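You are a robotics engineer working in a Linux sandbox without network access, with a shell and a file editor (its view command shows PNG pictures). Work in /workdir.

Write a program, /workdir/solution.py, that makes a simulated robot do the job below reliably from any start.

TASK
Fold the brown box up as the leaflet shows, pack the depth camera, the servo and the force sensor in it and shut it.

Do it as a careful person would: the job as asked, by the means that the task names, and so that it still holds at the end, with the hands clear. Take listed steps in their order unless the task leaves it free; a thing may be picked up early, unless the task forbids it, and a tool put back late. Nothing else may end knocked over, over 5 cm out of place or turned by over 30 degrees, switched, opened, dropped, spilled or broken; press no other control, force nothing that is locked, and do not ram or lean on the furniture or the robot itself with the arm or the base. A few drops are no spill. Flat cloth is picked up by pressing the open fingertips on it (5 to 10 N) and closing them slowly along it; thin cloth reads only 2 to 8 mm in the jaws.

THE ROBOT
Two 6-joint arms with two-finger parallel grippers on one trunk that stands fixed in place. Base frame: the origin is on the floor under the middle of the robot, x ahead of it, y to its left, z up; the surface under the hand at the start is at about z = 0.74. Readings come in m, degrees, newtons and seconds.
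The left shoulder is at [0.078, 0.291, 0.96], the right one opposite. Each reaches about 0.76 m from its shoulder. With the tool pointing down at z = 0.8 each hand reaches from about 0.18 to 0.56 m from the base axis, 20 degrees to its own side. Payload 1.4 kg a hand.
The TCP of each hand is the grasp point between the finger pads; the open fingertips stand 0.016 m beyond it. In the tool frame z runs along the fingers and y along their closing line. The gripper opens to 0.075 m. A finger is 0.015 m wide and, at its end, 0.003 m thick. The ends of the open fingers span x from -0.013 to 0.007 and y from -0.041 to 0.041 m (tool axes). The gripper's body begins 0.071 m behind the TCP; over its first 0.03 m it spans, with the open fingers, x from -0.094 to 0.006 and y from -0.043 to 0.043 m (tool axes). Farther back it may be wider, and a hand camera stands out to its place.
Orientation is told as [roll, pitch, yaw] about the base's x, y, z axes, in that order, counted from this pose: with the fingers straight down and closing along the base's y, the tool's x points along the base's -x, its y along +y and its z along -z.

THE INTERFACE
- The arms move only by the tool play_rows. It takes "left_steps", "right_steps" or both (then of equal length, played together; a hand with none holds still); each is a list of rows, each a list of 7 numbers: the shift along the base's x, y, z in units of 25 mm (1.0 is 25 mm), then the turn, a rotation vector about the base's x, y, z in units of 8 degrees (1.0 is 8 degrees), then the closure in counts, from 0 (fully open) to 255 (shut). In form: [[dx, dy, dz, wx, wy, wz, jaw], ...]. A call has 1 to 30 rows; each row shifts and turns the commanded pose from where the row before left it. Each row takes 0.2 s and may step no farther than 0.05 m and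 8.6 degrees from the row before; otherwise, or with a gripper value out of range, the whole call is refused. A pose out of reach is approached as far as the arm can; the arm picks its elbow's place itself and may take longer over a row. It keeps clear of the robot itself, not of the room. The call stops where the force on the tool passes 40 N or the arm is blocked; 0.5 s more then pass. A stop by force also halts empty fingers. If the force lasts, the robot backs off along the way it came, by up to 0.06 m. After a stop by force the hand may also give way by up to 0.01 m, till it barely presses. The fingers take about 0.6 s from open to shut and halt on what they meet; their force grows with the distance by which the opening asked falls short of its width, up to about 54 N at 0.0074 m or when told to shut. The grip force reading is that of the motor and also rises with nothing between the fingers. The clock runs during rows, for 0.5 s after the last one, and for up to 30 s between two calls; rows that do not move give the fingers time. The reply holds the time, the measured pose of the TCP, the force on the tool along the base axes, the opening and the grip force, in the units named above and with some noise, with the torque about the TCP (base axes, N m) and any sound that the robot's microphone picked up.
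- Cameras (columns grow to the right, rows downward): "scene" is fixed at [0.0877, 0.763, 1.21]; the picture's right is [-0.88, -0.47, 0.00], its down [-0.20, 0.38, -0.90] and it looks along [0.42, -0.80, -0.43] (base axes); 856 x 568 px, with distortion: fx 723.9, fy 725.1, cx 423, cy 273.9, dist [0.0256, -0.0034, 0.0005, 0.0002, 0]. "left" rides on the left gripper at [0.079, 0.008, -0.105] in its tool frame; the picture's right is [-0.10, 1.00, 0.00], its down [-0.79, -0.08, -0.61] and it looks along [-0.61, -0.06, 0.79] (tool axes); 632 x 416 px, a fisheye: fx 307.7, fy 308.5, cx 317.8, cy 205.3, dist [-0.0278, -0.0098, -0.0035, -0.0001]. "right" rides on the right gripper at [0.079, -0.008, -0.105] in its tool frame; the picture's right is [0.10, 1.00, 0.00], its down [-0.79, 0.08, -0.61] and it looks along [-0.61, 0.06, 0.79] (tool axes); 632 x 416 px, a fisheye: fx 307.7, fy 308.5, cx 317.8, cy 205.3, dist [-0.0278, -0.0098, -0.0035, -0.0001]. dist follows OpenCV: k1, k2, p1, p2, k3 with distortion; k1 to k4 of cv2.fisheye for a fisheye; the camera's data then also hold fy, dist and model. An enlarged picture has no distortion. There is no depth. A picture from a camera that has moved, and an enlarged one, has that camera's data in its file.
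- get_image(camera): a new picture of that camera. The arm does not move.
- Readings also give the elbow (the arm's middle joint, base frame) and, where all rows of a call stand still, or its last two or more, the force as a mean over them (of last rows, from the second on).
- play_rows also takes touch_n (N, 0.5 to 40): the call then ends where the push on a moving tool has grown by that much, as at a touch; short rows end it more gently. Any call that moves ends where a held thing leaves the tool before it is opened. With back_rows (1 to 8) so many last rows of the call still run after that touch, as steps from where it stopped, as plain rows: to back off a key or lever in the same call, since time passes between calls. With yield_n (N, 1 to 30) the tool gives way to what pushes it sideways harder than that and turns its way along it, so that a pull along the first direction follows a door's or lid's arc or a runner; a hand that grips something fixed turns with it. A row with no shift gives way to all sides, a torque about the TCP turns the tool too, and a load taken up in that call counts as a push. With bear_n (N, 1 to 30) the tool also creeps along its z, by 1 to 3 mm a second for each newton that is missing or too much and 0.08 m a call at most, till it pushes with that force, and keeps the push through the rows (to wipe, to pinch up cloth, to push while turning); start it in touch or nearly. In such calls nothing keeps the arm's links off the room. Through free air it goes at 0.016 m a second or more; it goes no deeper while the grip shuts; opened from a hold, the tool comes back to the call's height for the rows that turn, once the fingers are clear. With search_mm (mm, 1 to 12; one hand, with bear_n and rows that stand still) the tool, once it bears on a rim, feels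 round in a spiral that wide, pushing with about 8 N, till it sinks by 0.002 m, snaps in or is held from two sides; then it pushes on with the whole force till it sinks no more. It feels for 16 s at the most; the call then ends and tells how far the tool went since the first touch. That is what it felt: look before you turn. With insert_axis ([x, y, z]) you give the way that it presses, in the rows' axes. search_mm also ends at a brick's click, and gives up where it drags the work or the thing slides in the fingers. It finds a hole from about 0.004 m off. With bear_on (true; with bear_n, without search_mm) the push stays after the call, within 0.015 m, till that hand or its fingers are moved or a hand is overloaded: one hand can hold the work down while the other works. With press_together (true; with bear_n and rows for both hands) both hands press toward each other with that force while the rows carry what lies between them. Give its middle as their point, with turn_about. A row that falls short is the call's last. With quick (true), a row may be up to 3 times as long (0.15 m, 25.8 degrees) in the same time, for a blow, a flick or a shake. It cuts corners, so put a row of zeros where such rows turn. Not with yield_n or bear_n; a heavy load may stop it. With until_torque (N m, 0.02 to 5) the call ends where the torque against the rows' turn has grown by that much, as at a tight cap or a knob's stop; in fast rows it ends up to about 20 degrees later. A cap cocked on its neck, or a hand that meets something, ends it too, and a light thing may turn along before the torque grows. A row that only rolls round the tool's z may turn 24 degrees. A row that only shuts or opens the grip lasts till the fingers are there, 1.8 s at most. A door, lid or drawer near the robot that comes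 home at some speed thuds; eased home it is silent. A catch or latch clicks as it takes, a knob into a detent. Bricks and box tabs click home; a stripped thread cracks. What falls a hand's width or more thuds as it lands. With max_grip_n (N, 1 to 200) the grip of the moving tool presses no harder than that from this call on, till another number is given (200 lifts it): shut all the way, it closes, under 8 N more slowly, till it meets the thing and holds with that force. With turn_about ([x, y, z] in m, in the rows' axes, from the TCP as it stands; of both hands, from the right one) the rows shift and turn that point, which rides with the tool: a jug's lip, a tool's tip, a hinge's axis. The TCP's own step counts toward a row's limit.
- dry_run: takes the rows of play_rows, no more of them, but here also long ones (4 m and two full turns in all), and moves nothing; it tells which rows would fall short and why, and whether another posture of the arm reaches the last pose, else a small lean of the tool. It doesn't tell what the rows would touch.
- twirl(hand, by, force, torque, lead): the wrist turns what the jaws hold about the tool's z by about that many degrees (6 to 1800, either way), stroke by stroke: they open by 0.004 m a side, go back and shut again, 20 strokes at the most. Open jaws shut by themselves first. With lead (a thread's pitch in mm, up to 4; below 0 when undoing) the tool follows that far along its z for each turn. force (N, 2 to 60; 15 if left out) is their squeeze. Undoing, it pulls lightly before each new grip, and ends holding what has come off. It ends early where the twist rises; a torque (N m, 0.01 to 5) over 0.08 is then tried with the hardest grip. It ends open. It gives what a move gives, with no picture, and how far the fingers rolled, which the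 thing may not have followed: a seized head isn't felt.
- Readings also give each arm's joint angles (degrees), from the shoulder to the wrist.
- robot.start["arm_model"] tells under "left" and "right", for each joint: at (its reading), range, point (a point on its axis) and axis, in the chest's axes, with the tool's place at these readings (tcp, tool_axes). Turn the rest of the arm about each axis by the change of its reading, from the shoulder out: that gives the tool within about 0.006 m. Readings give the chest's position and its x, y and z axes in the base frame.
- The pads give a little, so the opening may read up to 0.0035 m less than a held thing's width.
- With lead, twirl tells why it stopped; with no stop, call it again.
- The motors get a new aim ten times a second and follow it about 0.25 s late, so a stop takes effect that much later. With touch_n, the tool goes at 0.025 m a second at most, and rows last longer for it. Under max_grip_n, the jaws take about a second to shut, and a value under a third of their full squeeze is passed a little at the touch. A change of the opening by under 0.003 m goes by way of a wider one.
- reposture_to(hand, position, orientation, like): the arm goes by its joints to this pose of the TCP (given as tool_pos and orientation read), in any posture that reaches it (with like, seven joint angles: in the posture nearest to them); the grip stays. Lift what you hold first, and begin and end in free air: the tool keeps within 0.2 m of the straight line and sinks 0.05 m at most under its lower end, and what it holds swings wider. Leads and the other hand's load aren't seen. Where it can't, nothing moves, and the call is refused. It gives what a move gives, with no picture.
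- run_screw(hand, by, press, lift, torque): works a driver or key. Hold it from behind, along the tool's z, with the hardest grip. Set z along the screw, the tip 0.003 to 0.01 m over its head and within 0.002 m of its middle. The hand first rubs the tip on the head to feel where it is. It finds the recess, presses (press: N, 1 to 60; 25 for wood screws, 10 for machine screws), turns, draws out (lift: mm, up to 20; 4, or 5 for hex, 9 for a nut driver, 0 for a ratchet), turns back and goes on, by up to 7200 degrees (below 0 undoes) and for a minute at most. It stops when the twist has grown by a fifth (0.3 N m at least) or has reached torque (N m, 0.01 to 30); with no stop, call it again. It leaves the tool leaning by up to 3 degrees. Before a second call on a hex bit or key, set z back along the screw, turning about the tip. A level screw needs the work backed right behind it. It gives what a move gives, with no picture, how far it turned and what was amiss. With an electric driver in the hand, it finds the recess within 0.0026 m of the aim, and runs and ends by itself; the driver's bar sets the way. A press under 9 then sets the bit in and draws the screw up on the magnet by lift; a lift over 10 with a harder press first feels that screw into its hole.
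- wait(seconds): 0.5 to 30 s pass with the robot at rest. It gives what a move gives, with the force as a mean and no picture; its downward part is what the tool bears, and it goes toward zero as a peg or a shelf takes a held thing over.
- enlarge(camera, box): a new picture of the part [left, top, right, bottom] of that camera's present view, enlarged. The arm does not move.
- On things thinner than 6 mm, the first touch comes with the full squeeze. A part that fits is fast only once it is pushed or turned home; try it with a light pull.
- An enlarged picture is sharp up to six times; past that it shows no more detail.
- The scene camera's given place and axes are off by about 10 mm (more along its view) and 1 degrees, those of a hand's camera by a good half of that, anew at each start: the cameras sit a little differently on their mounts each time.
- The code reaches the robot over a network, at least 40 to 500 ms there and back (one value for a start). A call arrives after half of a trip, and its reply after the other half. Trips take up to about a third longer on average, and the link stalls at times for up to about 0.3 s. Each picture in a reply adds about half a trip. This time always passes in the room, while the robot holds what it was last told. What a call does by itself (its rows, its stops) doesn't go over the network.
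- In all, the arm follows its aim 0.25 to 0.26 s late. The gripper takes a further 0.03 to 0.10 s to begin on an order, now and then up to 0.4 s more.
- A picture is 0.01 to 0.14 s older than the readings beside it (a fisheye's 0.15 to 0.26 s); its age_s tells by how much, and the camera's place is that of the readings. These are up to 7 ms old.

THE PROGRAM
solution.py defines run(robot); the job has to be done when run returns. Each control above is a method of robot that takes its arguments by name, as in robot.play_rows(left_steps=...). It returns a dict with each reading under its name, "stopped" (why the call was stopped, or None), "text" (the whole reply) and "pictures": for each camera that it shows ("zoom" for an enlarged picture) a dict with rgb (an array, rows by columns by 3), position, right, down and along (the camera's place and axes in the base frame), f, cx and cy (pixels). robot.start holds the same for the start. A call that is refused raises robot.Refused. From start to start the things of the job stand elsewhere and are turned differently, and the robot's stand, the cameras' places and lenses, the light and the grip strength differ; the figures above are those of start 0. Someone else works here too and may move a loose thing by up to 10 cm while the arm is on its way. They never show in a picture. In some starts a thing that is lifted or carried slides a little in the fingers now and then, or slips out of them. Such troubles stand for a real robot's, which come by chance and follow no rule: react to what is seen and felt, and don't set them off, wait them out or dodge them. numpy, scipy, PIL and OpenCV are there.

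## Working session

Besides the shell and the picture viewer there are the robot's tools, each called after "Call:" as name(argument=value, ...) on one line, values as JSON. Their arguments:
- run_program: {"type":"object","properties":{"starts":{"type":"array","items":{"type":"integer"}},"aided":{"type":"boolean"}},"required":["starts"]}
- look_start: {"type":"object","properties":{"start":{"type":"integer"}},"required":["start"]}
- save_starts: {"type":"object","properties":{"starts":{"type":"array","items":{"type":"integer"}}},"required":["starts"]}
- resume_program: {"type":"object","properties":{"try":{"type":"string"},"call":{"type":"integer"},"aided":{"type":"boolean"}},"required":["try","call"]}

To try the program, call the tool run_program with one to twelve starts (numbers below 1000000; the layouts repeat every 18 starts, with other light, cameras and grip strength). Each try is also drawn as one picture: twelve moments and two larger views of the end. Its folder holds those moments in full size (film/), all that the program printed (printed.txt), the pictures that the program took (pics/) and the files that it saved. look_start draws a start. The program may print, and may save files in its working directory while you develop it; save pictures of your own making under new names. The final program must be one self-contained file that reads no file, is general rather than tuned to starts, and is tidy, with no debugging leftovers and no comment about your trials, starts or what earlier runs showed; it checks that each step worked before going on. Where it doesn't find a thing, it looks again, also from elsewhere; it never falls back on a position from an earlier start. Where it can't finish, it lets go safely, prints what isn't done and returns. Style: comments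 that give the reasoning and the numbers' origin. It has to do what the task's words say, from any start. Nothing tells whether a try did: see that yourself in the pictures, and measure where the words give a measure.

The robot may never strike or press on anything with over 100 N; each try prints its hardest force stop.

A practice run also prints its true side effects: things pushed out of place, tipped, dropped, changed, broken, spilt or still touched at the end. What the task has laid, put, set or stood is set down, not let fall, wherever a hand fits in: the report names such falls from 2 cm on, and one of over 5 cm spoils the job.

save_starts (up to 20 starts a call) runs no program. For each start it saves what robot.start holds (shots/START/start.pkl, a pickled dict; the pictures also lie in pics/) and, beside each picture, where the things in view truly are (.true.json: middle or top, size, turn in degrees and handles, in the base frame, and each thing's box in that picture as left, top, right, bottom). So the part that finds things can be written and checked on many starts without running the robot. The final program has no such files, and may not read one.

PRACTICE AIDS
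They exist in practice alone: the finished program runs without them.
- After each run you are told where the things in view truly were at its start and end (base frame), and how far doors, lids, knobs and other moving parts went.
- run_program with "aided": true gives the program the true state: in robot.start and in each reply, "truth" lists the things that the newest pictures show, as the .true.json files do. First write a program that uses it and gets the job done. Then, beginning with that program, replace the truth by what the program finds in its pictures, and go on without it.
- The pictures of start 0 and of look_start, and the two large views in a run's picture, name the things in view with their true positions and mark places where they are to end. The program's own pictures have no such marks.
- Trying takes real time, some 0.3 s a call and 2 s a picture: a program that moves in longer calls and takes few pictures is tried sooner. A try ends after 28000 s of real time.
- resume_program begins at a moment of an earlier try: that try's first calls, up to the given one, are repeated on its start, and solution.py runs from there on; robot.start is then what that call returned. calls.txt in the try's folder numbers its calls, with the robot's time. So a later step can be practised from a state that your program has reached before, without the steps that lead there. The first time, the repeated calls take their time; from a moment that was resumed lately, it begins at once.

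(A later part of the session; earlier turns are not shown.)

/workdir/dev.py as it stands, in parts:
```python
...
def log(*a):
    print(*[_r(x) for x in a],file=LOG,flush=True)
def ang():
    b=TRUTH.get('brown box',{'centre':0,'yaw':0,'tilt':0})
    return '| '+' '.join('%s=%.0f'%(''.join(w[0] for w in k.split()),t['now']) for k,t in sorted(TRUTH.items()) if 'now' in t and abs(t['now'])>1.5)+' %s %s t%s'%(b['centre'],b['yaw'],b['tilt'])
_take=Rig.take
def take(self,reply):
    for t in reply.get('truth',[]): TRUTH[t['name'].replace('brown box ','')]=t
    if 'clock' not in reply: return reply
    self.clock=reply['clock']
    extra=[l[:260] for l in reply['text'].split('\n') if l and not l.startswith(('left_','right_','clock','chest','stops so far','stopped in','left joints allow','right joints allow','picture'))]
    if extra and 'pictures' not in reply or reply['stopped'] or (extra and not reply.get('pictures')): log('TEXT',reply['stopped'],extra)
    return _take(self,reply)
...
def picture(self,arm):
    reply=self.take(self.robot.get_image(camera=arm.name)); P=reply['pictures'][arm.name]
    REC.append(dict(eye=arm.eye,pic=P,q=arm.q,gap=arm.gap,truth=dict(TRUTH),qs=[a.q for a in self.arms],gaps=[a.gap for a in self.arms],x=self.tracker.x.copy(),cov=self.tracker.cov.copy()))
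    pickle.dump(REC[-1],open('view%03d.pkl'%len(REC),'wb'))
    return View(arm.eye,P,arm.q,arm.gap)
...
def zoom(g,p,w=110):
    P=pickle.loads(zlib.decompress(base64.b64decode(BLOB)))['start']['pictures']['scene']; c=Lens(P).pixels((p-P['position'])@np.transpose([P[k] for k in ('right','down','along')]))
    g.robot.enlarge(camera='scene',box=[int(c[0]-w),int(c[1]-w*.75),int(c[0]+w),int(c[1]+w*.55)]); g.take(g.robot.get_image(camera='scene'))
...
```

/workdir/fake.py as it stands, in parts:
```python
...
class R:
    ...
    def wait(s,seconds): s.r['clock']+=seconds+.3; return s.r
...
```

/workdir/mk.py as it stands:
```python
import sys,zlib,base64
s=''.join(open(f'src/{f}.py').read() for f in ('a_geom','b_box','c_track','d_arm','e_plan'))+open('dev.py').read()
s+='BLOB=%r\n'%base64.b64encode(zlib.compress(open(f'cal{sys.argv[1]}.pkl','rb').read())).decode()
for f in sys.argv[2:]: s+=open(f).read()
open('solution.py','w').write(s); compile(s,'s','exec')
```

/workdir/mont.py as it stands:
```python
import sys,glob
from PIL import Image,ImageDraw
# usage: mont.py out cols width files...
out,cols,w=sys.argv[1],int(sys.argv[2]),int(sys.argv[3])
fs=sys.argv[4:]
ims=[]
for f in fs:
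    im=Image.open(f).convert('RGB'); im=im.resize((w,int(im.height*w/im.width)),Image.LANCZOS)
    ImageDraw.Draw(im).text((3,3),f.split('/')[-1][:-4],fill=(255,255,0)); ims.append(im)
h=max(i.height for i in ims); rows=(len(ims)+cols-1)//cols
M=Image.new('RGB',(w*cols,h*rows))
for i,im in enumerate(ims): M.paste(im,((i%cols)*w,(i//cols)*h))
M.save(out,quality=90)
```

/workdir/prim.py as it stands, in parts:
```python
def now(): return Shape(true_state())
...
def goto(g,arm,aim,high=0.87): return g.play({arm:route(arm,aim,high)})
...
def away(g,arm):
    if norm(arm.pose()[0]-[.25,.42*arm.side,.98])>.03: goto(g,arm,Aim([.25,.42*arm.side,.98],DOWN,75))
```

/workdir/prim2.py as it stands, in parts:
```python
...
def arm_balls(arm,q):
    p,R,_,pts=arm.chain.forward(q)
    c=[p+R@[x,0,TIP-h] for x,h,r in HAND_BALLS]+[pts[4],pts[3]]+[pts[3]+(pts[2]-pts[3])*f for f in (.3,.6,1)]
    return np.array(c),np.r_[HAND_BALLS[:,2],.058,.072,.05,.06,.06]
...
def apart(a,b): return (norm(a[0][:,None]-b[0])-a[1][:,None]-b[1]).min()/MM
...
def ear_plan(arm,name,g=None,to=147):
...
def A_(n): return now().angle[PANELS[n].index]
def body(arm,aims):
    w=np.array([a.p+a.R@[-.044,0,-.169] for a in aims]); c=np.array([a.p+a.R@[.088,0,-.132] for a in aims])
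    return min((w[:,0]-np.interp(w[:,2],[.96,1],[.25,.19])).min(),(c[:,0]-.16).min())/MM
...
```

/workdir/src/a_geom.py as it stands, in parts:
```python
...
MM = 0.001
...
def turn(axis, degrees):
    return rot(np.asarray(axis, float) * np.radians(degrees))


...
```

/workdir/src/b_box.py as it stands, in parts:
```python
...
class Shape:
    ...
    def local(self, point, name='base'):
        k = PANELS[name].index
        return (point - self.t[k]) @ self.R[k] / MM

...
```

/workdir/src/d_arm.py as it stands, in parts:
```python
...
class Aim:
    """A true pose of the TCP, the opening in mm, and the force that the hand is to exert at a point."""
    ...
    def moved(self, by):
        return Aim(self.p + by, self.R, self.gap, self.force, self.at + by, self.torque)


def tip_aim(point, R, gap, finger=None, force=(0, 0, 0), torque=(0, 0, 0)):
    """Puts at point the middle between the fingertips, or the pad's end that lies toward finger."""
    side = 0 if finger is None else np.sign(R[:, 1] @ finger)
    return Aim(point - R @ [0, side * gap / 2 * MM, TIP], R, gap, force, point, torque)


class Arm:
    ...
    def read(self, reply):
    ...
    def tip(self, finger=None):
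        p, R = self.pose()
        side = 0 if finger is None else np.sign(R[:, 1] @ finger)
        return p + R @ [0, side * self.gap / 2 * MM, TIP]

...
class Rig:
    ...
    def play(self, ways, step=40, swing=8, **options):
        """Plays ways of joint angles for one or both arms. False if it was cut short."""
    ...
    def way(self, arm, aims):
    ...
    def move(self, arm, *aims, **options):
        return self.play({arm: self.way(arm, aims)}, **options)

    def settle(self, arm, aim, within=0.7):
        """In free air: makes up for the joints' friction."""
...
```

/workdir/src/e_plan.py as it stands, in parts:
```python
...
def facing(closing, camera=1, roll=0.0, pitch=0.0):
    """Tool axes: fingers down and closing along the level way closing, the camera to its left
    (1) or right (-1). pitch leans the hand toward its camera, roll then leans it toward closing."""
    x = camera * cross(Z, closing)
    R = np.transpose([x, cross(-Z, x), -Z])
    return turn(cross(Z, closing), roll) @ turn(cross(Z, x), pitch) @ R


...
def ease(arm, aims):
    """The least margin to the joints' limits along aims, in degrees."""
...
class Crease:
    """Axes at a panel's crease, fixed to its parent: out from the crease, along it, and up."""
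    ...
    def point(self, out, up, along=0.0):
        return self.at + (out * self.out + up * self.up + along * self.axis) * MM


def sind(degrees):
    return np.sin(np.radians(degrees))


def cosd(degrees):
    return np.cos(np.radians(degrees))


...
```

```bash
cd /workdir
cat > e16.py <<'E'
def e_(a): return np.array([cosd(a),sind(a)])
def lidpt(b,l,s,off=0): return 45*e_(b)+s*e_(b+l)+off*e_(b+l-90)
def flappt(b,l,f,s,off=0): return lidpt(b,l,128)+s*e_(b+l+f)+off*e_(b+l+f-90)
def short(): return ' '.join(w for w in ang().split(' ') if w.split('=')[0] not in 'fw iw lfe rfe ls rs'.split())
def shut(g,L,R):
    S=now(); C=Crease(S,'back'); W=Crease(S,'front'); F=np.array([C.out,Z])
    def st(arm,a,f): log(arm.name[0],(F@(a.at-C.at)/MM).round(),(F@(arm.tip(f*C.out)-C.at)/MM).round(),F@arm.force,short())
    hold=tip_aim(W.point(-3.3,33),facing(W.out,1),30); goto(g,L,hold.moved(Z*.025)); g.settle(L,hold.moved(Z*.025),1.5); g.move(L,hold,step=12)
    hold.gap=0; g.move(L,hold,max_grip_n=35)
    T=turn(W.axis,-7); tilt=Aim(W.at+T@(hold.p-W.at),T@hold.R,0,-4*Z); g.move(L,tilt,swing=3); log(short())
    best=None
    for cam in (1,-1):
      for pitch in (0,10,-10,20,-20):
        def up(p,lean,gap=0,f=(0,0)): return tip_aim(C.point(*p),facing(C.out,cam,lean,pitch),gap,-C.out,np.array(f)@F)
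        A=[up((215,40),50),up((200,8),50),up((166,8),50)]
        B=[up(lidpt(b,0,129,1.5)-20*e_(55)+3.5*e_(-50),50,0,1.3*e_(b+90)-1.5*e_(b)) for b in (10,25,40,55)]
        B+=[up(lidpt(b,l,s,5),lean,0,f) for b,l,s,lean,f in ((75,0,105,42,(-2,-1)),(90,0,95,35,(-2,-2)),(90,12,70,30,(-3,-3)),(90,22,64,28,(-2.5,-3)))]
        D=[up(lidpt(90,l,64,off),lean,75,f) for l,off,lean,f in ((24,4,28,(-2,-3.5)),(35,3,28,(-1.7,-3.5)),(45,2.5,28,(-1.5,-3.5)),(58,1.5,30,(-1.3,-3.5)),(70,1.5,35,(-1,-3.5)))]
        e=ease(R,A+B+D); sc=min(e,15)-abs(pitch)*.3+min(body(R,A+B+D),0)
        if best is None or sc>best[0]: best=(sc,e,cam,pitch,A,B,D)
    log(best[:4]); _,_,cam,pitch,A,B,D=best
    goto(g,R,A[0]); g.settle(R,A[0],2); g.move(R,*A[1:],step=8); st(R,A[-1],-1)
    g.move(L,Aim(hold.p,hold.R,0,-10*Z),swing=3); log(short())
    for k in (0,2,4,6): g.move(R,*B[k:k+2],step=8); st(R,B[k+1],-1)
    zoom(g,C.at+Z*.05,150)
    def low(p,f=(0,0)): return tip_aim(C.point(*p),facing(W.out,1,25),0,None,np.array(f)@F)
    a=Aim(hold.p,hold.R,25); g.move(L,a); g.move(L,a.moved(Z*.022),low((-175,72)),step=12); log(short())
    for a in D: g.move(R,a,step=4); st(R,a,-1)
    zoom(g,C.at+Z*.03,150); C=Crease(now(),'back')
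    b,l,f=A_('back'),A_('lid'),A_('flap')
    a=low(flappt(b,l,f,25,12)); g.move(L,a,step=10); g.settle(L,a,1.5)
    for f,N in ((70,2),(80,5),(92,7),(103,7)):
        a=low(flappt(b,l,f,25,5),(N,0)); r=Aim(D[-1].p,D[-1].R,75,-C.out*N-2*Z)
        g.play({L:g.way(L,[a]),R:g.way(R,[r])},step=4); st(L,a,1)
    zoom(g,C.at+Z*.03,150)
    a=low(flappt(b,l+7,100,25,5),(7,0)); r=up(lidpt(90,78,64,1.5),35,75,(-7,-2))
    g.play({L:g.way(L,[a]),R:g.way(R,[r])},step=4); st(L,a,1)
    a=low(flappt(b,l+5,100,25,20)); r=up(lidpt(90,80,64,1.5),32,75,(-1,-5))
    g.play({L:g.way(L,[a]),R:g.way(R,[r])},step=8); st(R,r,-1)
    r=up(lidpt(90,91,64,1.5),32,75,(-1,-15)); g.move(R,r,step=3); st(R,r,-1); g.wait(5); st(R,r,-1); zoom(g,C.at+Z*.03,150)
    r=up(lidpt(90,90,62,3),32,75); g.move(R,r,r.moved((Z+C.out)*.05),step=8); log(short()); g.wait(10); log(short())
@guarded
def run(g,L,R):
    shut(g,L,R); away(g,R); away(g,L); zoom(g,now().t[0],130); log(ang())
E
python3 mk.py 6 prim.py prim2.py e16.py; python3 fake.py 6 041 | tail -3; grep -v '^[lr] ' /tmp/fk/log.txt | cut -c1-150 | tail -12
```

```text
ok 39.79999999999999
    shut(g,L,R); away(g,R); away(g,L); zoom(g,now().t[0],130); log(ang())
    ~~~~^^^^^^^
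  File "/workdir/solution.py", line 970, in shut
    a=low(flappt(b,l,f,25,12)); g.move(L,a,step=10); g.settle(L,a,1.5)
                                ~~~~~~^^^^^^^^^^^^^
  File "/workdir/solution.py", line 573, in move
    return self.play({arm: self.way(arm, aims)}, **options)
                           ~~~~~~~~^^^^^^^^^^^
  File "/workdir/solution.py", line 568, in way
    raise Trouble(f'the {arm.name} arm cannot reach its place')
<run_path>.Trouble: the left arm cannot reach its place
```

Call:
resume_program(try="041_start6", call=395, aided=true)

```text
start 6: the program ran to its end; ended at 872 s after 33 calls; force stops 1, the hardest at 40 N; side effects: kit left dust is still touched; picture: runs/042_start6/film.png
truly, at the start (base frame, m): brown box middle [0.382, -0.057, 0.741], turned -156.0 degrees; depth camera middle [0.273, -0.378, 0.75], turned -25.0 degrees; brown box inside top [0.382, -0.059, 0.743], turned -156.0 degrees; servo middle [0.338, 0.31, 0.75], turned -15.0 degrees; force sensor middle [0.208, 0.145, 0.749], turned -21.0 degrees; brown box right back ear middle [0.316, -0.188, 0.741], turned to 0.0 degrees (shut 90.0, open 0.0); brown box right lid wing middle [0.362, -0.265, 0.741], turned to 0.0 degrees (shut 90.0, open 0.0); brown box back wall middle [0.42, -0.141, 0.741], turned to -0.0 degrees (shut 90.0, open 0.0); brown box right side middle [0.278, -0.105, 0.741], turned to 0.0 degrees (shut 90.0, open 0.0); brown box lid middle [0.455, -0.22, 0.741], turned to -0.0 degrees (shut 90.0, open 0.0); brown box inner wall middle [0.323, 0.073, 0.741], turned to 0.0 degrees (shut 90.0, open 0.0); brown box lid flap middle [0.489, -0.295, 0.741], turned to 0.0 degrees (shut 90.0, open 0.0); brown box wall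 top middle [0.333, 0.05, 0.741], turned to -0.0 degrees (shut 90.0, open 0.0); brown box front wall middle [0.344, 0.026, 0.741], turned to -0.0 degrees (shut 90.0, open 0.0); brown box right front ear middle [0.239, -0.019, 0.741], turned to -0.0 degrees (shut 90.0, open 0.0); brown box left back ear middle [0.523, -0.094, 0.741], turned to 0.0 degrees (shut 90.0, open 0.0)
truly, at the end (base frame, m): brown box middle [0.394, 0.016, 0.743], turned -172.0 degrees; depth camera middle [0.273, -0.378, 0.75], turned -25.0 degrees; brown box inside top [0.395, 0.015, 0.744], turned -172.0 degrees; servo middle [0.338, 0.31, 0.75], turned -15.0 degrees; force sensor middle [0.208, 0.145, 0.749], turned -21.0 degrees; brown box wall top middle [0.386, 0.081, 0.79], turned to 80.7 degrees (shut 90.0, open 0.0); brown box back wall middle [0.407, -0.075, 0.742], turned to 1.5 degrees (shut 90.0, open 0.0); brown box front wall middle [0.385, 0.085, 0.767], turned to 89.4 degrees (shut 90.0, open 0.0); brown box inner wall middle [0.386, 0.077, 0.768], turned to 98.3 degrees (shut 90.0, open 0.0); brown box right back ear middle [0.337, -0.063, 0.764], turned to 79.5 degrees (shut 90.0, open 0.0); brown box left back ear middle [0.471, -0.046, 0.764], turned to 76.5 degrees (shut 90.0, open 0.0); brown box right front ear middle [0.323, 0.073, 0.767], turned to 89.6 degrees (shut 90.0, open 0.0); brown box lid middle [0.416, -0.146, 0.782], turned to 38.5 degrees (shut 90.0, open 0.0); brown box right side middle [0.303, 0.004, 0.766], turned to 88.8 degrees (shut 90.0, open 0.0); brown box left side middle [0.486, 0.028, 0.766], turned to 88.8 degrees (shut 90.0, open 0.0); brown box right lid wing middle [0.329, -0.15, 0.797], turned to 89.2 degrees (shut 90.0, open 0.0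)
truly, parts that move: brown box right back ear turns from 90 (shut) to 0 (open) degrees: 0 at the start, 0 to 79.5 on the way, 79.5 at the end; brown box right lid wing turns from 90 (shut) to 0 (open) degrees: 0 at the start, 0 to 150.5 on the way, 89.2 at the end; brown box back wall turns from 90 (shut) to 0 (open) degrees: -0 at the start, -0.6 to 15.8 on the way, 1.5 at the end; brown box right side turns from 90 (shut) to 0 (open) degrees: 0 at the start, 0 to 88.8 on the way, 88.8 at the end; brown box lid turns from 90 (shut) to 0 (open) degrees: -0 at the start, -0 to 84.9 on the way, 38.5 at the end; brown box inner wall turns from 90 (shut) to 0 (open) degrees: 0 at the start, 0 to 99.9 on the way, 98.3 at the end; brown box lid flap turns from 90 (shut) to 0 (open) degrees: 0 at the start, 0 to 111.9 on the way, 65.6 at the end; brown box wall top turns from 90 (shut) to 0 (open) degrees: -0 at the start, -0 to 81.3 on the way, 80.7 at the end
```

```bash
cd /workdir; ./lg 042 60 190 | sed -E 's/\.0([],])/\1/g';  tail -1 runs/042_start6/calls.txt; python3 mont.py v/a.jpg 3 560 runs/042_start6/pics/*zoom.png
```

```text
042_start6/log.txt
| lbe=75 llw=91 lf=65 rbe=79 rlw=89 wt=81 [0.394, 0.013, 0.749] -173.0 t6
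[12.9, 12.9, -1, 0]
r [166, 8] [168, 6] [3.6, -3.4] | lbe=75 llw=91 lf=65 rbe=79 rlw=89 wt=80 [0.394, 0.013, 0.749] -173.0 t6
| lbe=75 llw=91 l=2 lf=65 rbe=79 rlw=89 wt=80 [0.394, 0.012, 0.741] -173.0 t0
r [149, 53] [153, 48] [7.5, -2.5] | lbe=75 llw=91 l=11 lf=65 rbe=79 rlw=89 wt=81 [0.395, 0.017, 0.741] -172.0 t0
r [92, 123] [94, 118] [0.7, -2.7] | bw=16 lbe=75 llw=91 l=46 lf=65 rbe=79 rlw=89 wt=81 [0.394, 0.017, 0.742] -172.0 t0
r [5, 140] [2, 144] [1.6, 0.3] | bw=16 lbe=76 llw=91 l=85 lf=66 rbe=79 rlw=89 wt=81 [0.394, 0.017, 0.741] -172.0 t0
r [-19, 106] [-24, 109] [1.7, -0.1] | bw=2 lbe=76 llw=91 l=41 lf=66 rbe=80 rlw=89 wt=81 [0.394, 0.017, 0.741] -172.0 t0
| bw=2 lbe=76 llw=91 l=40 lf=66 rbe=80 rlw=89 wt=81 [0.394, 0.016, 0.741] -172.0 t0
r [-22, 105] [-25, 106] [0.1, 1.9] | bw=2 lbe=76 llw=91 l=40 lf=66 rbe=80 rlw=89 wt=81 [0.394, 0.016, 0.741] -172.0 t0
r [-34, 99] [-35, 99] [1.1, 1.2] | bw=2 lbe=76 llw=91 l=40 lf=66 rbe=80 rlw=89 wt=81 [0.394, 0.016, 0.741] -172.0 t0
r [-43, 92] [-43, 91] [1.4, 1.1] | bw=2 lbe=76 llw=91 l=40 lf=66 rbe=80 rlw=89 wt=81 [0.394, 0.016, 0.741] -172.0 t0
r [-53, 80] [-50, 76] [0.3, 1.4] | bw=2 lbe=76 llw=91 l=40 lf=66 rbe=80 rlw=89 wt=81 [0.394, 0.016, 0.741] -172.0 t0
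r [-60, 68] [-55, 62] [0.2, 2.1] | bw=2 lbe=76 llw=91 l=39 lf=66 rbe=80 rlw=89 wt=81 [0.394, 0.016, 0.743] -172.0 t1
EXC ^
  File "solution.py", line 983, in run
    shut(g,L,R); away(g,R); away(g,L); zoom(g,now().t[0],130); log(ang())
    ~~~~^^^^^^^
  File "solution.py", line 970, in shut
    a=low(flappt(b,l,f,25,12)); g.move(L,a,step=10); g.settle(L,a,1.5)
                                ~~~~~~^^^^^^^^^^^^^
  File "solution.py", line 573, in move
    return self.play({arm: self.way(arm, aims)}, **options)
                           ~~~~~~~~^^^^^^^^^^^
  File "solution.py", line 568, in way
    raise Trouble(f'the {arm.name} arm cannot reach its place')
<run_path>.Trouble: the left arm cannot reach its place

428 871.7 s get_image
```

View /workdir/v/a.jpg

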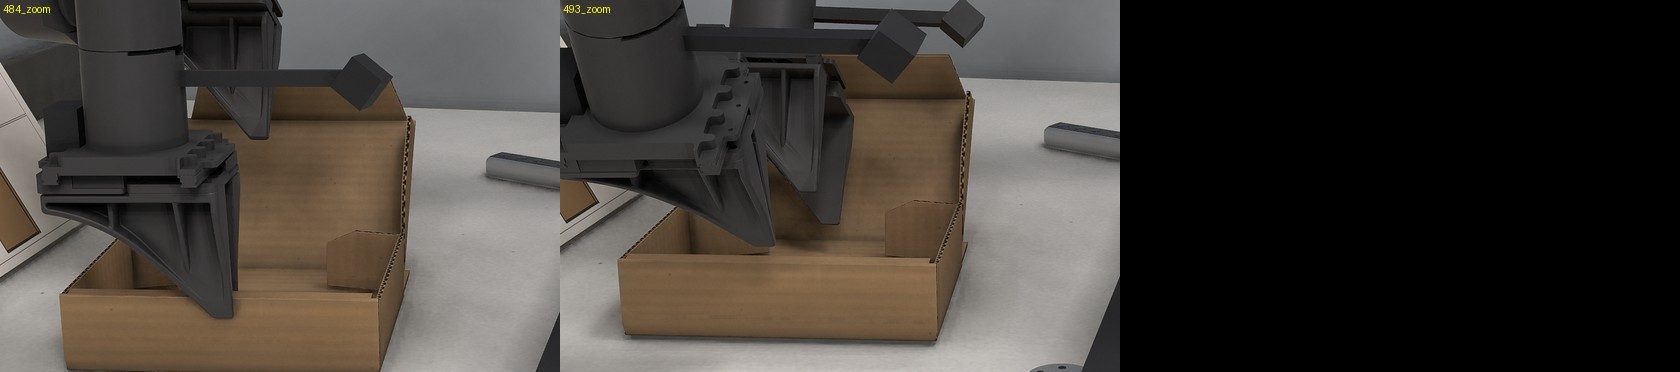

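```bash
cd /workdir
python3 - <<'E'
s=open('dev.py').read()
s=s.replace("for t in reply.get('truth',[]): TRUTH","for t in TRUTH.values(): t['old']=1\n    for t in reply.get('truth',[]): t.pop('old',0); TRUTH")
s=s.replace("'%s=%.0f'%(''.join(w[0] for w in k.split()),t['now'])","'%s=%.0f%s'%(''.join(w[0] for w in k.split()),t['now'],'?'*t.get('old',0))")
s=s.replace("truth=dict(TRUTH)","truth={k:dict(t) for k,t in TRUTH.items()}")
open('dev.py','w').write(s)
s=open('e16.py').read()
s=s.replace("    T=turn(W.axis,-7); tilt=Aim(W.at+T@(hold.p-W.at),T@hold.R,0,-4*Z); g.move(L,tilt,swing=3); log(short())",
"""    def tilt(t,f=4): T=turn(W.axis,-t); return Aim(W.at+T@(hold.p-W.at),T@hold.R,0,-f*Z)
    g.move(L,tilt(12),tilt(25),swing=4); log(short())
    tp=lambda t,b,l:lidpt(b+t,l,60,5)+140*e_(t)-(140,0)""")
a=s.index("        A=[up((215"); b=s.index("        D=[")
s=s[:a]+"""        A=[up((190,60),60),up((170,38),60),up((80,38),60),up(tp(25,12,15),60)]
        B=[up(tp(t,b,l),lean,0,f*e_(t+b+l+90)) for t,b,l,lean,f in ((17,27,15,56,3),(8,44,15,51,3),(0,62,15,45,3))]
        B+=[up(lidpt(b,l,60,5),lean,0,f) for b,l,lean,f in ((78,15,38,(-3,-1)),(90,15,32,(-3,-2)),(90,22,28,(-2.5,-3)))]
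"""+s[b:]
s=s.replace("""    g.move(L,Aim(hold.p,hold.R,0,-10*Z),swing=3); log(short())
    for k in (0,2,4,6): g.move(R,*B[k:k+2],step=8); st(R,B[k+1],-1)""","""    for t,a in zip((17,8,0,0,0,0),B): g.play({L:g.way(L,[tilt(t,8)]),R:g.way(R,[a])},step=6,swing=3); st(R,a,-1)""")
s=s.replace(",64,",",60,").replace("lean,75,f)","lean,71,f)").replace("R,75,","R,71,").replace("35,75,","35,71,").replace("32,75,(","32,72,(")
open('e16.py','w').write(s)
E
python3 mk.py 6 prim.py prim2.py e16.py; python3 fake.py 6 041 | tail -3; grep -v '^[lr] ' /tmp/fk/log.txt | cut -c1-150 | head -2
```

```text
ok 41.0
| lbe=75 llw=91 lf=65 rbe=79 rlw=89 wt=81 [0.393, 0.011, 0.742] -173.0 t0
[12.0, 26.5, -1, 10]
```

Call:
resume_program(try="041_start6", call=395, aided=true)

```text
start 6: the program ran to its end; ended at 927 s after 55 calls; force stops 0; side effects: none; picture: runs/043_start6/film.png
truly, at the start (base frame, m): brown box middle [0.382, -0.057, 0.741], turned -156.0 degrees; depth camera middle [0.273, -0.378, 0.75], turned -25.0 degrees; brown box inside top [0.382, -0.059, 0.743], turned -156.0 degrees; servo middle [0.338, 0.31, 0.75], turned -15.0 degrees; force sensor middle [0.208, 0.145, 0.749], turned -21.0 degrees; brown box right back ear middle [0.316, -0.188, 0.741], turned to 0.0 degrees (shut 90.0, open 0.0); brown box right lid wing middle [0.362, -0.265, 0.741], turned to 0.0 degrees (shut 90.0, open 0.0); brown box back wall middle [0.42, -0.141, 0.741], turned to -0.0 degrees (shut 90.0, open 0.0); brown box right side middle [0.278, -0.105, 0.741], turned to 0.0 degrees (shut 90.0, open 0.0); brown box lid middle [0.455, -0.22, 0.741], turned to -0.0 degrees (shut 90.0, open 0.0); brown box inner wall middle [0.323, 0.073, 0.741],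 turned to 0.0 degrees (shut 90.0, open 0.0); brown box lid flap middle [0.489, -0.295, 0.741], turned to 0.0 degrees (shut 90.0, open 0.0); brown box wall top middle [0.333, 0.05, 0.741], turned to -0.0 degrees (shut 90.0, open 0.0); brown box front wall middle [0.344, 0.026, 0.741], turned to -0.0 degrees (shut 90.0, open 0.0); brown box right front ear middle [0.239, -0.019, 0.741], turned to -0.0 degrees (shut 90.0, open 0.0); brown box left back ear middle [0.523, -0.094, 0.741], turned to 0.0 degrees (shut 90.0, open 0.0)
truly, at the end (base frame, m): brown box middle [0.373, 0.196, 0.741], turned -171.0 degrees; depth camera middle [0.273, -0.378, 0.75], turned -25.0 degrees; brown box inside top [0.373, 0.195, 0.743], turned -171.0 degrees; servo middle [0.338, 0.31, 0.75], turned -15.0 degrees; force sensor middle [0.208, 0.145, 0.749], turned -21.0 degrees; brown box wall top middle [0.363, 0.262, 0.787], turned to 82.1 degrees (shut 90.0, open 0.0); brown box front wall middle [0.362, 0.265, 0.764], turned to 89.4 degrees (shut 90.0, open 0.0); brown box inner wall middle [0.363, 0.258, 0.765], turned to 96.9 degrees (shut 90.0, open 0.0); brown box right side middle [0.282, 0.183, 0.764], turned to 88.9 degrees (shut 90.0, open 0.0); brown box left side middle [0.463, 0.21, 0.764], turned to 88.8 degrees (shut 90.0, open 0.0); brown box right back ear middle [0.317, 0.117, 0.764], turned to 80.6 degrees (shut 90.0, open 0.0); brown box right lid wing middle [0.305, 0.059, 0.827], turned to 86.8 degrees (shut 90.0, open 0.0); brown box left back ear middle [0.449, 0.138, 0.764], turned to 80.5 degrees (shut 90.0, open 0.0); brown box back wall middle [0.386, 0.108, 0.751], turned to 23.7 degrees (shut 90.0, open 0.0); brown box lid flap middle [0.397, 0.037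, 0.89], turned to 52.5 degrees (shut 90.0, open 0.0); brown box lid middle [0.394, 0.058, 0.817], turned to 39.0 degrees (shut 90.0, open 0.0)
truly, parts that move: brown box right back ear turns from 90 (shut) to 0 (open) degrees: 0 at the start, 0 to 121.8 on the way, 80.6 at the end; brown box right lid wing turns from 90 (shut) to 0 (open) degrees: 0 at the start, 0 to 90.5 on the way, 86.8 at the end; brown box back wall turns from 90 (shut) to 0 (open) degrees: -0 at the start, -0.5 to 32.5 on the way, 23.7 at the end; brown box right side turns from 90 (shut) to 0 (open) degrees: 0 at the start, 0 to 88.9 on the way, 88.9 at the end; brown box lid turns from 90 (shut) to 0 (open) degrees: -0 at the start, -0 to 89.8 on the way, 39 at the end; brown box inner wall turns from 90 (shut) to 0 (open) degrees: 0 at the start, 0 to 99.7 on the way, 96.9 at the end; brown box lid flap turns from 90 (shut) to 0 (open) degrees: 0 at the start, 0 to 65.4 on the way, 52.5 at the end; brown box wall top turns from 90 (shut) to 0 (open) degrees: -0 at the start, -0 to 84.6 on the way, 82.1 at the end
```

```bash
cd /workdir; ./lg 043 40 190 | sed -E 's/\.0([],])/\1/g';  tail -1 runs/043_start6/calls.txt; python3 mont.py v/a.jpg 3 560 runs/043_start6/pics/*zoom.png
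```

```text
043_start6/log.txt
| lbe=75 llw=91 lf=65? rbe=79 rlw=89 wt=81 [0.393, 0.019, 0.77] -173.0 t24
[12, 26.5, -1, 10]
r [64, 130] [61, 128] [1.1, -3.4] | bw=12 lbe=75? llw=91 l=9 lf=65 rbe=79 rlw=89 wt=82 [0.394, 0.018, 0.772] -172.0 t26
r [61, 121] [57, 124] [3.2, -2.4] | bw=16 lbe=75? llw=91 l=20 lf=65 rbe=79 rlw=89 wt=84 [0.394, 0.016, 0.767] -173.0 t22
r [54, 108] [49, 111] [4.7, -2.5] | bw=17 lbe=75? llw=91 l=47 lf=65 rbe=79 rlw=89 wt=84 [0.394, 0.011, 0.758] -173.0 t14
r [39, 97] [33, 101] [2.5, -3.2] | bw=17 lbe=77 llw=91 l=76 lf=65 rbe=79 rlw=89 wt=84 [0.394, 0.009, 0.748] -173.0 t6
r [11, 104] [8, 104] [5.2, -1] | bw=21 lbe=93 llw=91 l=88 lf=65 rbe=92 rlw=89 wt=83 [0.395, 0.011, 0.747] -173.0 t5
r [-11, 104] [-6, 101] [8.4, 1.8] | bw=30 lbe=93? llw=91 l=84 lf=65 rbe=114 rlw=90 wt=83 [0.393, 0.019, 0.744] -173.0 t2
r [-18, 103] [-10, 99] [9.8, 3.4] | bw=32 lbe=93? llw=92 l=83 lf=65 rbe=120 rlw=90 wt=82 [0.392, 0.022, 0.743] -173.0 t1
| bw=17 lbe=77 llw=91 l=79 lf=65 rbe=80 rlw=90 wt=84 [0.387, 0.063, 0.783] -171.0 t12
r [-21, 101] [-22, 103] [1.1, 5.2] | bw=15 lbe=77 llw=91 l=86 lf=65? rbe=80 rlw=90 wt=85 [0.389, 0.063, 0.784] -172.0 t13
r [-32, 96] [-29, 94] [6.4, 4.3] | bw=17 lbe=81 llw=91 l=90 lf=65? rbe=80 rlw=90 wt=84 [0.387, 0.068, 0.78] -172.0 t11
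r [-41, 89] [-33, 86] [8, 5.9] | bw=19 lbe=85 llw=91 l=89 lf=65? rbe=85 rlw=90 wt=83 [0.385, 0.073, 0.775] -172.0 t8
r [-50, 78] [-38, 70] [8.1, 5] | bw=23 lbe=90 llw=91 l=87 lf=65? rbe=90 rlw=90 wt=82 [0.384, 0.08, 0.767] -172.0 t2
r [-56, 67] [-39, 53] [7.3, 4.8] | bw=24 lbe=91 llw=91 l=86 lf=65? rbe=91 rlw=90 wt=82 [0.384, 0.085, 0.759] -172.0 t4
TEXT stopped in row 11 (left hand): the held thing left the tool; the commanded pose is now the measured one []
l [-30, 143] [-26, 148] [-0.3, 2] | bw=30 lbe=83 llw=88 l=49 lf=65 rbe=83 rlw=87 wt=82 [0.39, 0.115, 0.741] -178.0 t0
l [-30, 139] [-18, 147] [-0.8, 2.8] | bw=30 lbe=83 llw=88 l=49 lf=65 rbe=83 rlw=87 wt=82 [0.39, 0.115, 0.741] -178.0 t0
l [-30, 133] [-11, 145] [-0.8, 2.7] | bw=30 lbe=83 llw=88 l=49 lf=65 rbe=83 rlw=87 wt=82 [0.39, 0.118, 0.741] -178.0 t0
l [-28, 129] [-10, 141] [-0.6, 1.7] | bw=30 lbe=83 llw=88 l=49 lf=65 rbe=83 rlw=87 wt=82 [0.39, 0.118, 0.741] -178.0 t0
l [-42, 121] [-36, 123] [-3.2, 0.5] | bw=24 lbe=81 llw=88 l=46 lf=44 rbe=81 rlw=87 wt=82 [0.372, 0.207, 0.744] -174.0 t2
r [-59, 57] [-46, 45] [2.2, 0.8] | bw=24 lbe=80 llw=88 l=41 lf=52 rbe=81 rlw=87 wt=82 [0.371, 0.21, 0.741] -173.0 t0
r [-60, 45] [-36, 25] [3.4, 20] | bw=24 lbe=80 llw=88 l=41 lf=52 rbe=81 rlw=87 wt=82 [0.371, 0.21, 0.741] -173.0 t0
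r [-60, 45] [-36, 25] [3.3, 20] | bw=24 lbe=80 llw=88 l=41 lf=52 rbe=81 rlw=87 wt=82 [0.371, 0.21, 0.741] -173.0 t0
| bw=24 lbe=80 llw=88 l=41 lf=52 rbe=81 rlw=87 wt=82 [0.371, 0.21, 0.741] -173.0 t0
| bw=24 lbe=80 llw=88 l=41 lf=52 rbe=81 rlw=87 wt=82 [0.371, 0.21, 0.741] -173.0 t0
| bw=24 fw=89 iw=97 lbe=80 llw=88? ls=89 l=39 lf=52 rbe=81 rlw=87 rs=89 wt=82 [0.373, 0.196, 0.741] -171.0 t0
450 927.0 s get_image
```

View /workdir/v/a.jpg

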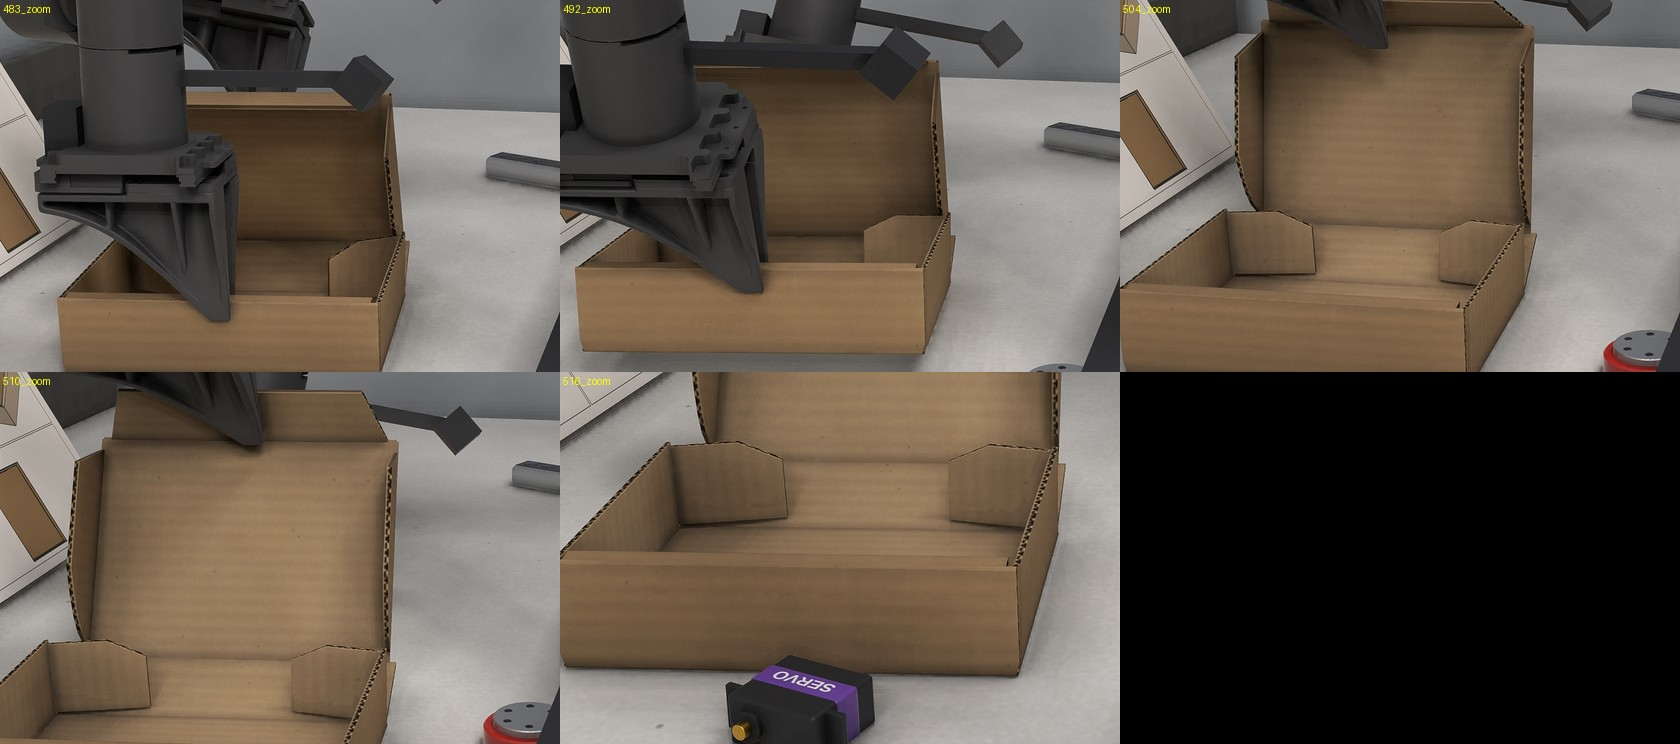

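```bash
cd /workdir
python3 - <<'E'
s=open('e16.py').read()
s=s.replace("    g.move(L,tilt(12),tilt(25),swing=4); log(short())","""    g.move(L,tilt(0,15))
    for s in (1,-1):
        A,B=ear_plan(R,('back ear',s),g,153); goto(g,R,A[0]); g.move(R,A[1],step=15); g.settle(R,A[1],2); g.move(R,*A[2:],step=8); g.wait(5); log(short()); g.move(R,*B,step=15)
    away(g,R); log('ears',g.clock,short())
    g.move(L,tilt(0),tilt(12),tilt(25),swing=4); log(short())""")
s=s.replace("    zoom(g,C.at+Z*.05,150)","    zoom(g,C.at+Z*.05,150); assert A_('lid')<45")
s=s.replace("T@hold.R,0,-f*Z)","T@hold.R,0,-f*Z,torque=W.axis*.4*(f==8))")
open('e16.py','w').write(s)
E
python3 mk.py 6 prim.py prim2.py e16.py; python3 fake.py 6 041 | tail -3; grep -v '^[lr] ' /tmp/fk/log.txt | cut -c1-150 | head -2
```

```text
ok 81.39999999999999
DRY {'text': ''}
EAR ['back ear', 1] right [5.5, 19.5, 145.9, 20, 0]
```

Call:
resume_program(try="041_start6", call=395, aided=true)

```text
start 6: the program ran to its end; ended at 909 s after 44 calls; force stops 0; side effects: kit front is still touched; kit inner is still touched; kit lid is still touched; picture: runs/044_start6/film.png
truly, at the start (base frame, m): brown box middle [0.382, -0.057, 0.741], turned -156.0 degrees; depth camera middle [0.273, -0.378, 0.75], turned -25.0 degrees; brown box inside top [0.382, -0.059, 0.743], turned -156.0 degrees; servo middle [0.338, 0.31, 0.75], turned -15.0 degrees; force sensor middle [0.208, 0.145, 0.749], turned -21.0 degrees; brown box right back ear middle [0.316, -0.188, 0.741], turned to 0.0 degrees (shut 90.0, open 0.0); brown box right lid wing middle [0.362, -0.265, 0.741], turned to 0.0 degrees (shut 90.0, open 0.0); brown box back wall middle [0.42, -0.141, 0.741], turned to -0.0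 degrees (shut 90.0, open 0.0); brown box right side middle [0.278, -0.105, 0.741], turned to 0.0 degrees (shut 90.0, open 0.0); brown box lid middle [0.455, -0.22, 0.741], turned to -0.0 degrees (shut 90.0, open 0.0); brown box inner wall middle [0.323, 0.073, 0.741], turned to 0.0 degrees (shut 90.0, open 0.0); brown box lid flap middle [0.489, -0.295, 0.741], turned to 0.0 degrees (shut 90.0, open 0.0); brown box wall top middle [0.333, 0.05, 0.741], turned to -0.0 degrees (shut 90.0, open 0.0); brown box front wall middle [0.344, 0.026, 0.741], turned to -0.0 degrees (shut 90.0, open 0.0); brown box right front ear middle [0.239, -0.019, 0.741], turned to -0.0 degrees (shut 90.0, open 0.0); brown box left back ear middle [0.523, -0.094, 0.741], turned to 0.0 degrees (shut 90.0, open 0.0)
truly, at the end (base frame, m): brown box middle [0.392, 0.027, 0.742], turned -173.0 degrees; depth camera middle [0.273, -0.378, 0.75], turned -25.0 degrees; servo middle [0.338, 0.31, 0.75], turned -15.0 degrees; force sensor middle [0.208, 0.145, 0.749], turned -21.0 degrees; brown box wall top middle [0.383, 0.093, 0.787], turned to 85.1 degrees (shut 90.0, open 0.0); brown box inner wall middle [0.383, 0.09, 0.765], turned to 95.5 degrees (shut 90.0, open 0.0); brown box front wall middle [0.383, 0.096, 0.764], turned to 90.5 degrees (shut 90.0, open 0.0); brown box lid middle [0.402, -0.051, 0.826], turned to 82.3 degrees (shut 90.0, open 0.0); brown box lid flap middle [0.396, -0.006, 0.883], turned to 65.1 degrees (shut 90.0, open 0.0); brown box right front ear middle [0.32, 0.085, 0.764], turned to 90.0 degrees (shut 90.0, open 0.0); brown box right lid wing middle [0.313, -0.046, 0.821], turned to 89.2 degrees (shut 90.0, open 0.0); brown box back wall middle [0.403, -0.06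, 0.756], turned to 32.5 degrees (shut 90.0, open 0.0); brown box left lid wing middle [0.485, -0.024, 0.821], turned to 91.3 degrees (shut 90.0, open 0.0); brown box right back ear middle [0.331, -0.037, 0.766], turned to 112.2 degrees (shut 90.0, open 0.0); brown box left side middle [0.483, 0.04, 0.765], turned to 88.9 degrees (shut 90.0, open 0.0); brown box right side middle [0.3, 0.016, 0.765], turned to 89.0 degrees (shut 90.0, open 0.0)
truly, parts that move: brown box right back ear turns from 90 (shut) to 0 (open) degrees: 0 at the start, 0 to 149.9 on the way, 112.2 at the end; brown box right lid wing turns from 90 (shut) to 0 (open) degrees: 0 at the start, 0 to 89.2 on the way, 89.2 at the end; brown box back wall turns from 90 (shut) to 0 (open) degrees: -0 at the start, -0.7 to 32.5 on the way, 32.5 at the end; brown box right side turns from 90 (shut) to 0 (open) degrees: 0 at the start, 0 to 89 on the way, 89 at the end; brown box lid turns from 90 (shut) to 0 (open) degrees: -0 at the start, -0 to 87 on the way, 82.3 at the end; brown box inner wall turns from 90 (shut) to 0 (open) degrees: 0 at the start, 0 to 99.7 on the way, 95.5 at the end; brown box lid flap turns from 90 (shut) to 0 (open) degrees: 0 at the start, 0 to 65.4 on the way, 65.1 at the end; brown box wall top turns from 90 (shut) to 0 (open) degrees: -0 at the start, -0 to 86.7 on the way, 85.1 at the end
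```

```bash
cd /workdir; ./lg 044 44 190 | sed -E 's/\.0([],])/\1/g';  tail -1 runs/044_start6/calls.txt; python3 mont.py v/a.jpg 3 560 runs/044_start6/pics/*zoom.png
```

```text
044_start6/log.txt
EAR ['back ear', 1] right [5.5, 19.7, 146.9, 20, 0]
| lbe=75 llw=91 lf=65? rbe=150 rlw=89 wt=81 [0.394, 0.01, 0.742] -173.0 t0
EAR ['back ear', -1] right [5, 13, 177.4, -10, 0]
| lbe=114 llw=91 lf=65? rbe=89 rlw=89 wt=82 [0.396, 0.016, 0.743] -172.0 t1
ears 879.2 | lbe=76 llw=91 lf=65? rbe=89 rlw=89 wt=82 [0.396, 0.016, 0.741] -172.0 t0
| lbe=76 llw=91 lf=65? rbe=89 rlw=89 wt=82 [0.395, 0.022, 0.768] -172.0 t23
[12, 26.5, -1, 10]
r [64, 130] [62, 129] [0.8, -3.8] | bw=12 lbe=76? llw=91 l=9 lf=65 rbe=89 rlw=89 wt=83 [0.395, 0.02, 0.772] -172.0 t26
r [61, 121] [57, 125] [3, -2.4] | bw=18 lbe=76? llw=91 l=16 lf=65 rbe=89 rlw=89 wt=87 [0.395, 0.018, 0.767] -172.0 t22
r [54, 108] [49, 111] [4.4, -3.9] | bw=19 lbe=76? llw=91 l=42 lf=65 rbe=89 rlw=89 wt=87 [0.395, 0.014, 0.758] -173.0 t14
r [39, 97] [33, 101] [2.9, -2.5] | bw=20 lbe=76? llw=91 l=70 lf=65 rbe=89 rlw=89 wt=87 [0.395, 0.012, 0.748] -173.0 t6
r [11, 104] [6, 104] [3.3, -2] | bw=23 lbe=89 llw=91 l=87 lf=65 rbe=89 rlw=89 wt=86 [0.395, 0.013, 0.747] -173.0 t5
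r [-11, 104] [-9, 100] [6.3, 1.2] | bw=30 lbe=89? llw=91 l=83 lf=65 rbe=107 rlw=89 wt=86 [0.392, 0.023, 0.744] -173.0 t2
r [-18, 103] [-13, 98] [7.7, 2.7] | bw=32 lbe=89? llw=91 l=83 lf=65 rbe=110 rlw=89 wt=85 [0.392, 0.027, 0.742] -173.0 t1
EXC Traceback (most recent call last):
  File "solution.py", line 738, in run
    try: f(g,*g.arms)
         ~^^^^^^^^^^^
  File "solution.py", line 989, in run
    shut(g,L,R); away(g,R); away(g,L); zoom(g,now().t[0],130); log(ang())
    ~~~~^^^^^^^
  File "solution.py", line 970, in shut
    zoom(g,C.at+Z*.05,150); assert A_('lid')<45
                                   ^^^^^^^^^^^^
AssertionError

439 908.5 s get_image
```

View /workdir/v/a.jpg

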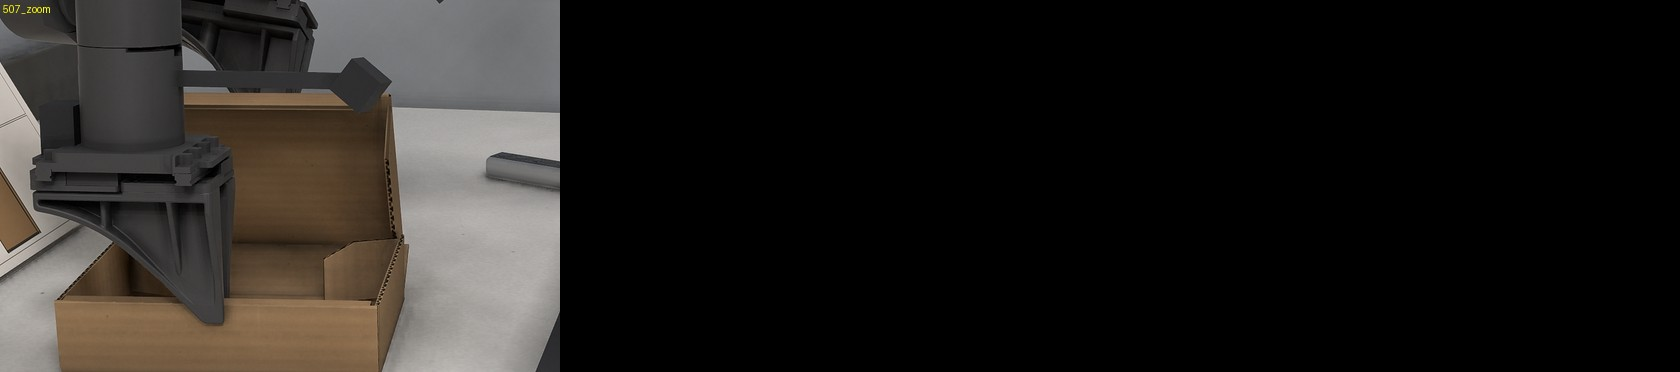

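```bash
cd /workdir; sed -n '396,432p' runs/044_start6/calls.txt | tr '\n' ';'; cat > e17.py <<'E'
@guarded
def run(g,L,R):
    S=now(); A,B=ear_plan(R,('back ear',-1),None,153)
    log(S.local(R.tip(S.R[0][:,1])),S.local(A[-1].at),R.force,L.force,np.degrees(R.q),apart(arm_balls(L,L.q),arm_balls(R,R.q)),ang()); g.picture(R); g.picture(L); zoom(g,S.t[0]+Z*.1,220)
E
python3 mk.py 6 prim.py prim2.py e17.py
```

```text
396 817.5 s get_image;397 818.9 s wait;398 823.3 s play_rows;399 824.6 s wait;400 825.6 s play_rows;401 826.9 s wait;402 827.8 s play_rows;403 829.1 s wait;404 830.5 s play_rows;405 832.2 s play_rows;406 833.2 s play_rows;407 833.9 s dry_run;408 839.7 s play_rows;409 841.3 s play_rows;410 842.5 s wait;411 843.5 s play_rows;412 844.8 s wait;413 847.8 s play_rows;414 853.5 s wait;415 855.9 s play_rows;416 856.5 s dry_run;417 858.7 s play_rows;418 860.3 s play_rows;419 861.5 s wait;420 864.5 s play_rows;421 870.3 s wait;422 872.7 s play_rows;423 879.2 s play_rows;424 881.6 s play_rows;425 886.0 s play_rows;426 887.2 s wait;427 888.2 s play_rows;428 889.5 s wait;429 890.5 s play_rows;430 891.7 s wait;431 898.2 s play_rows;432 900.3 s play_rows;
```

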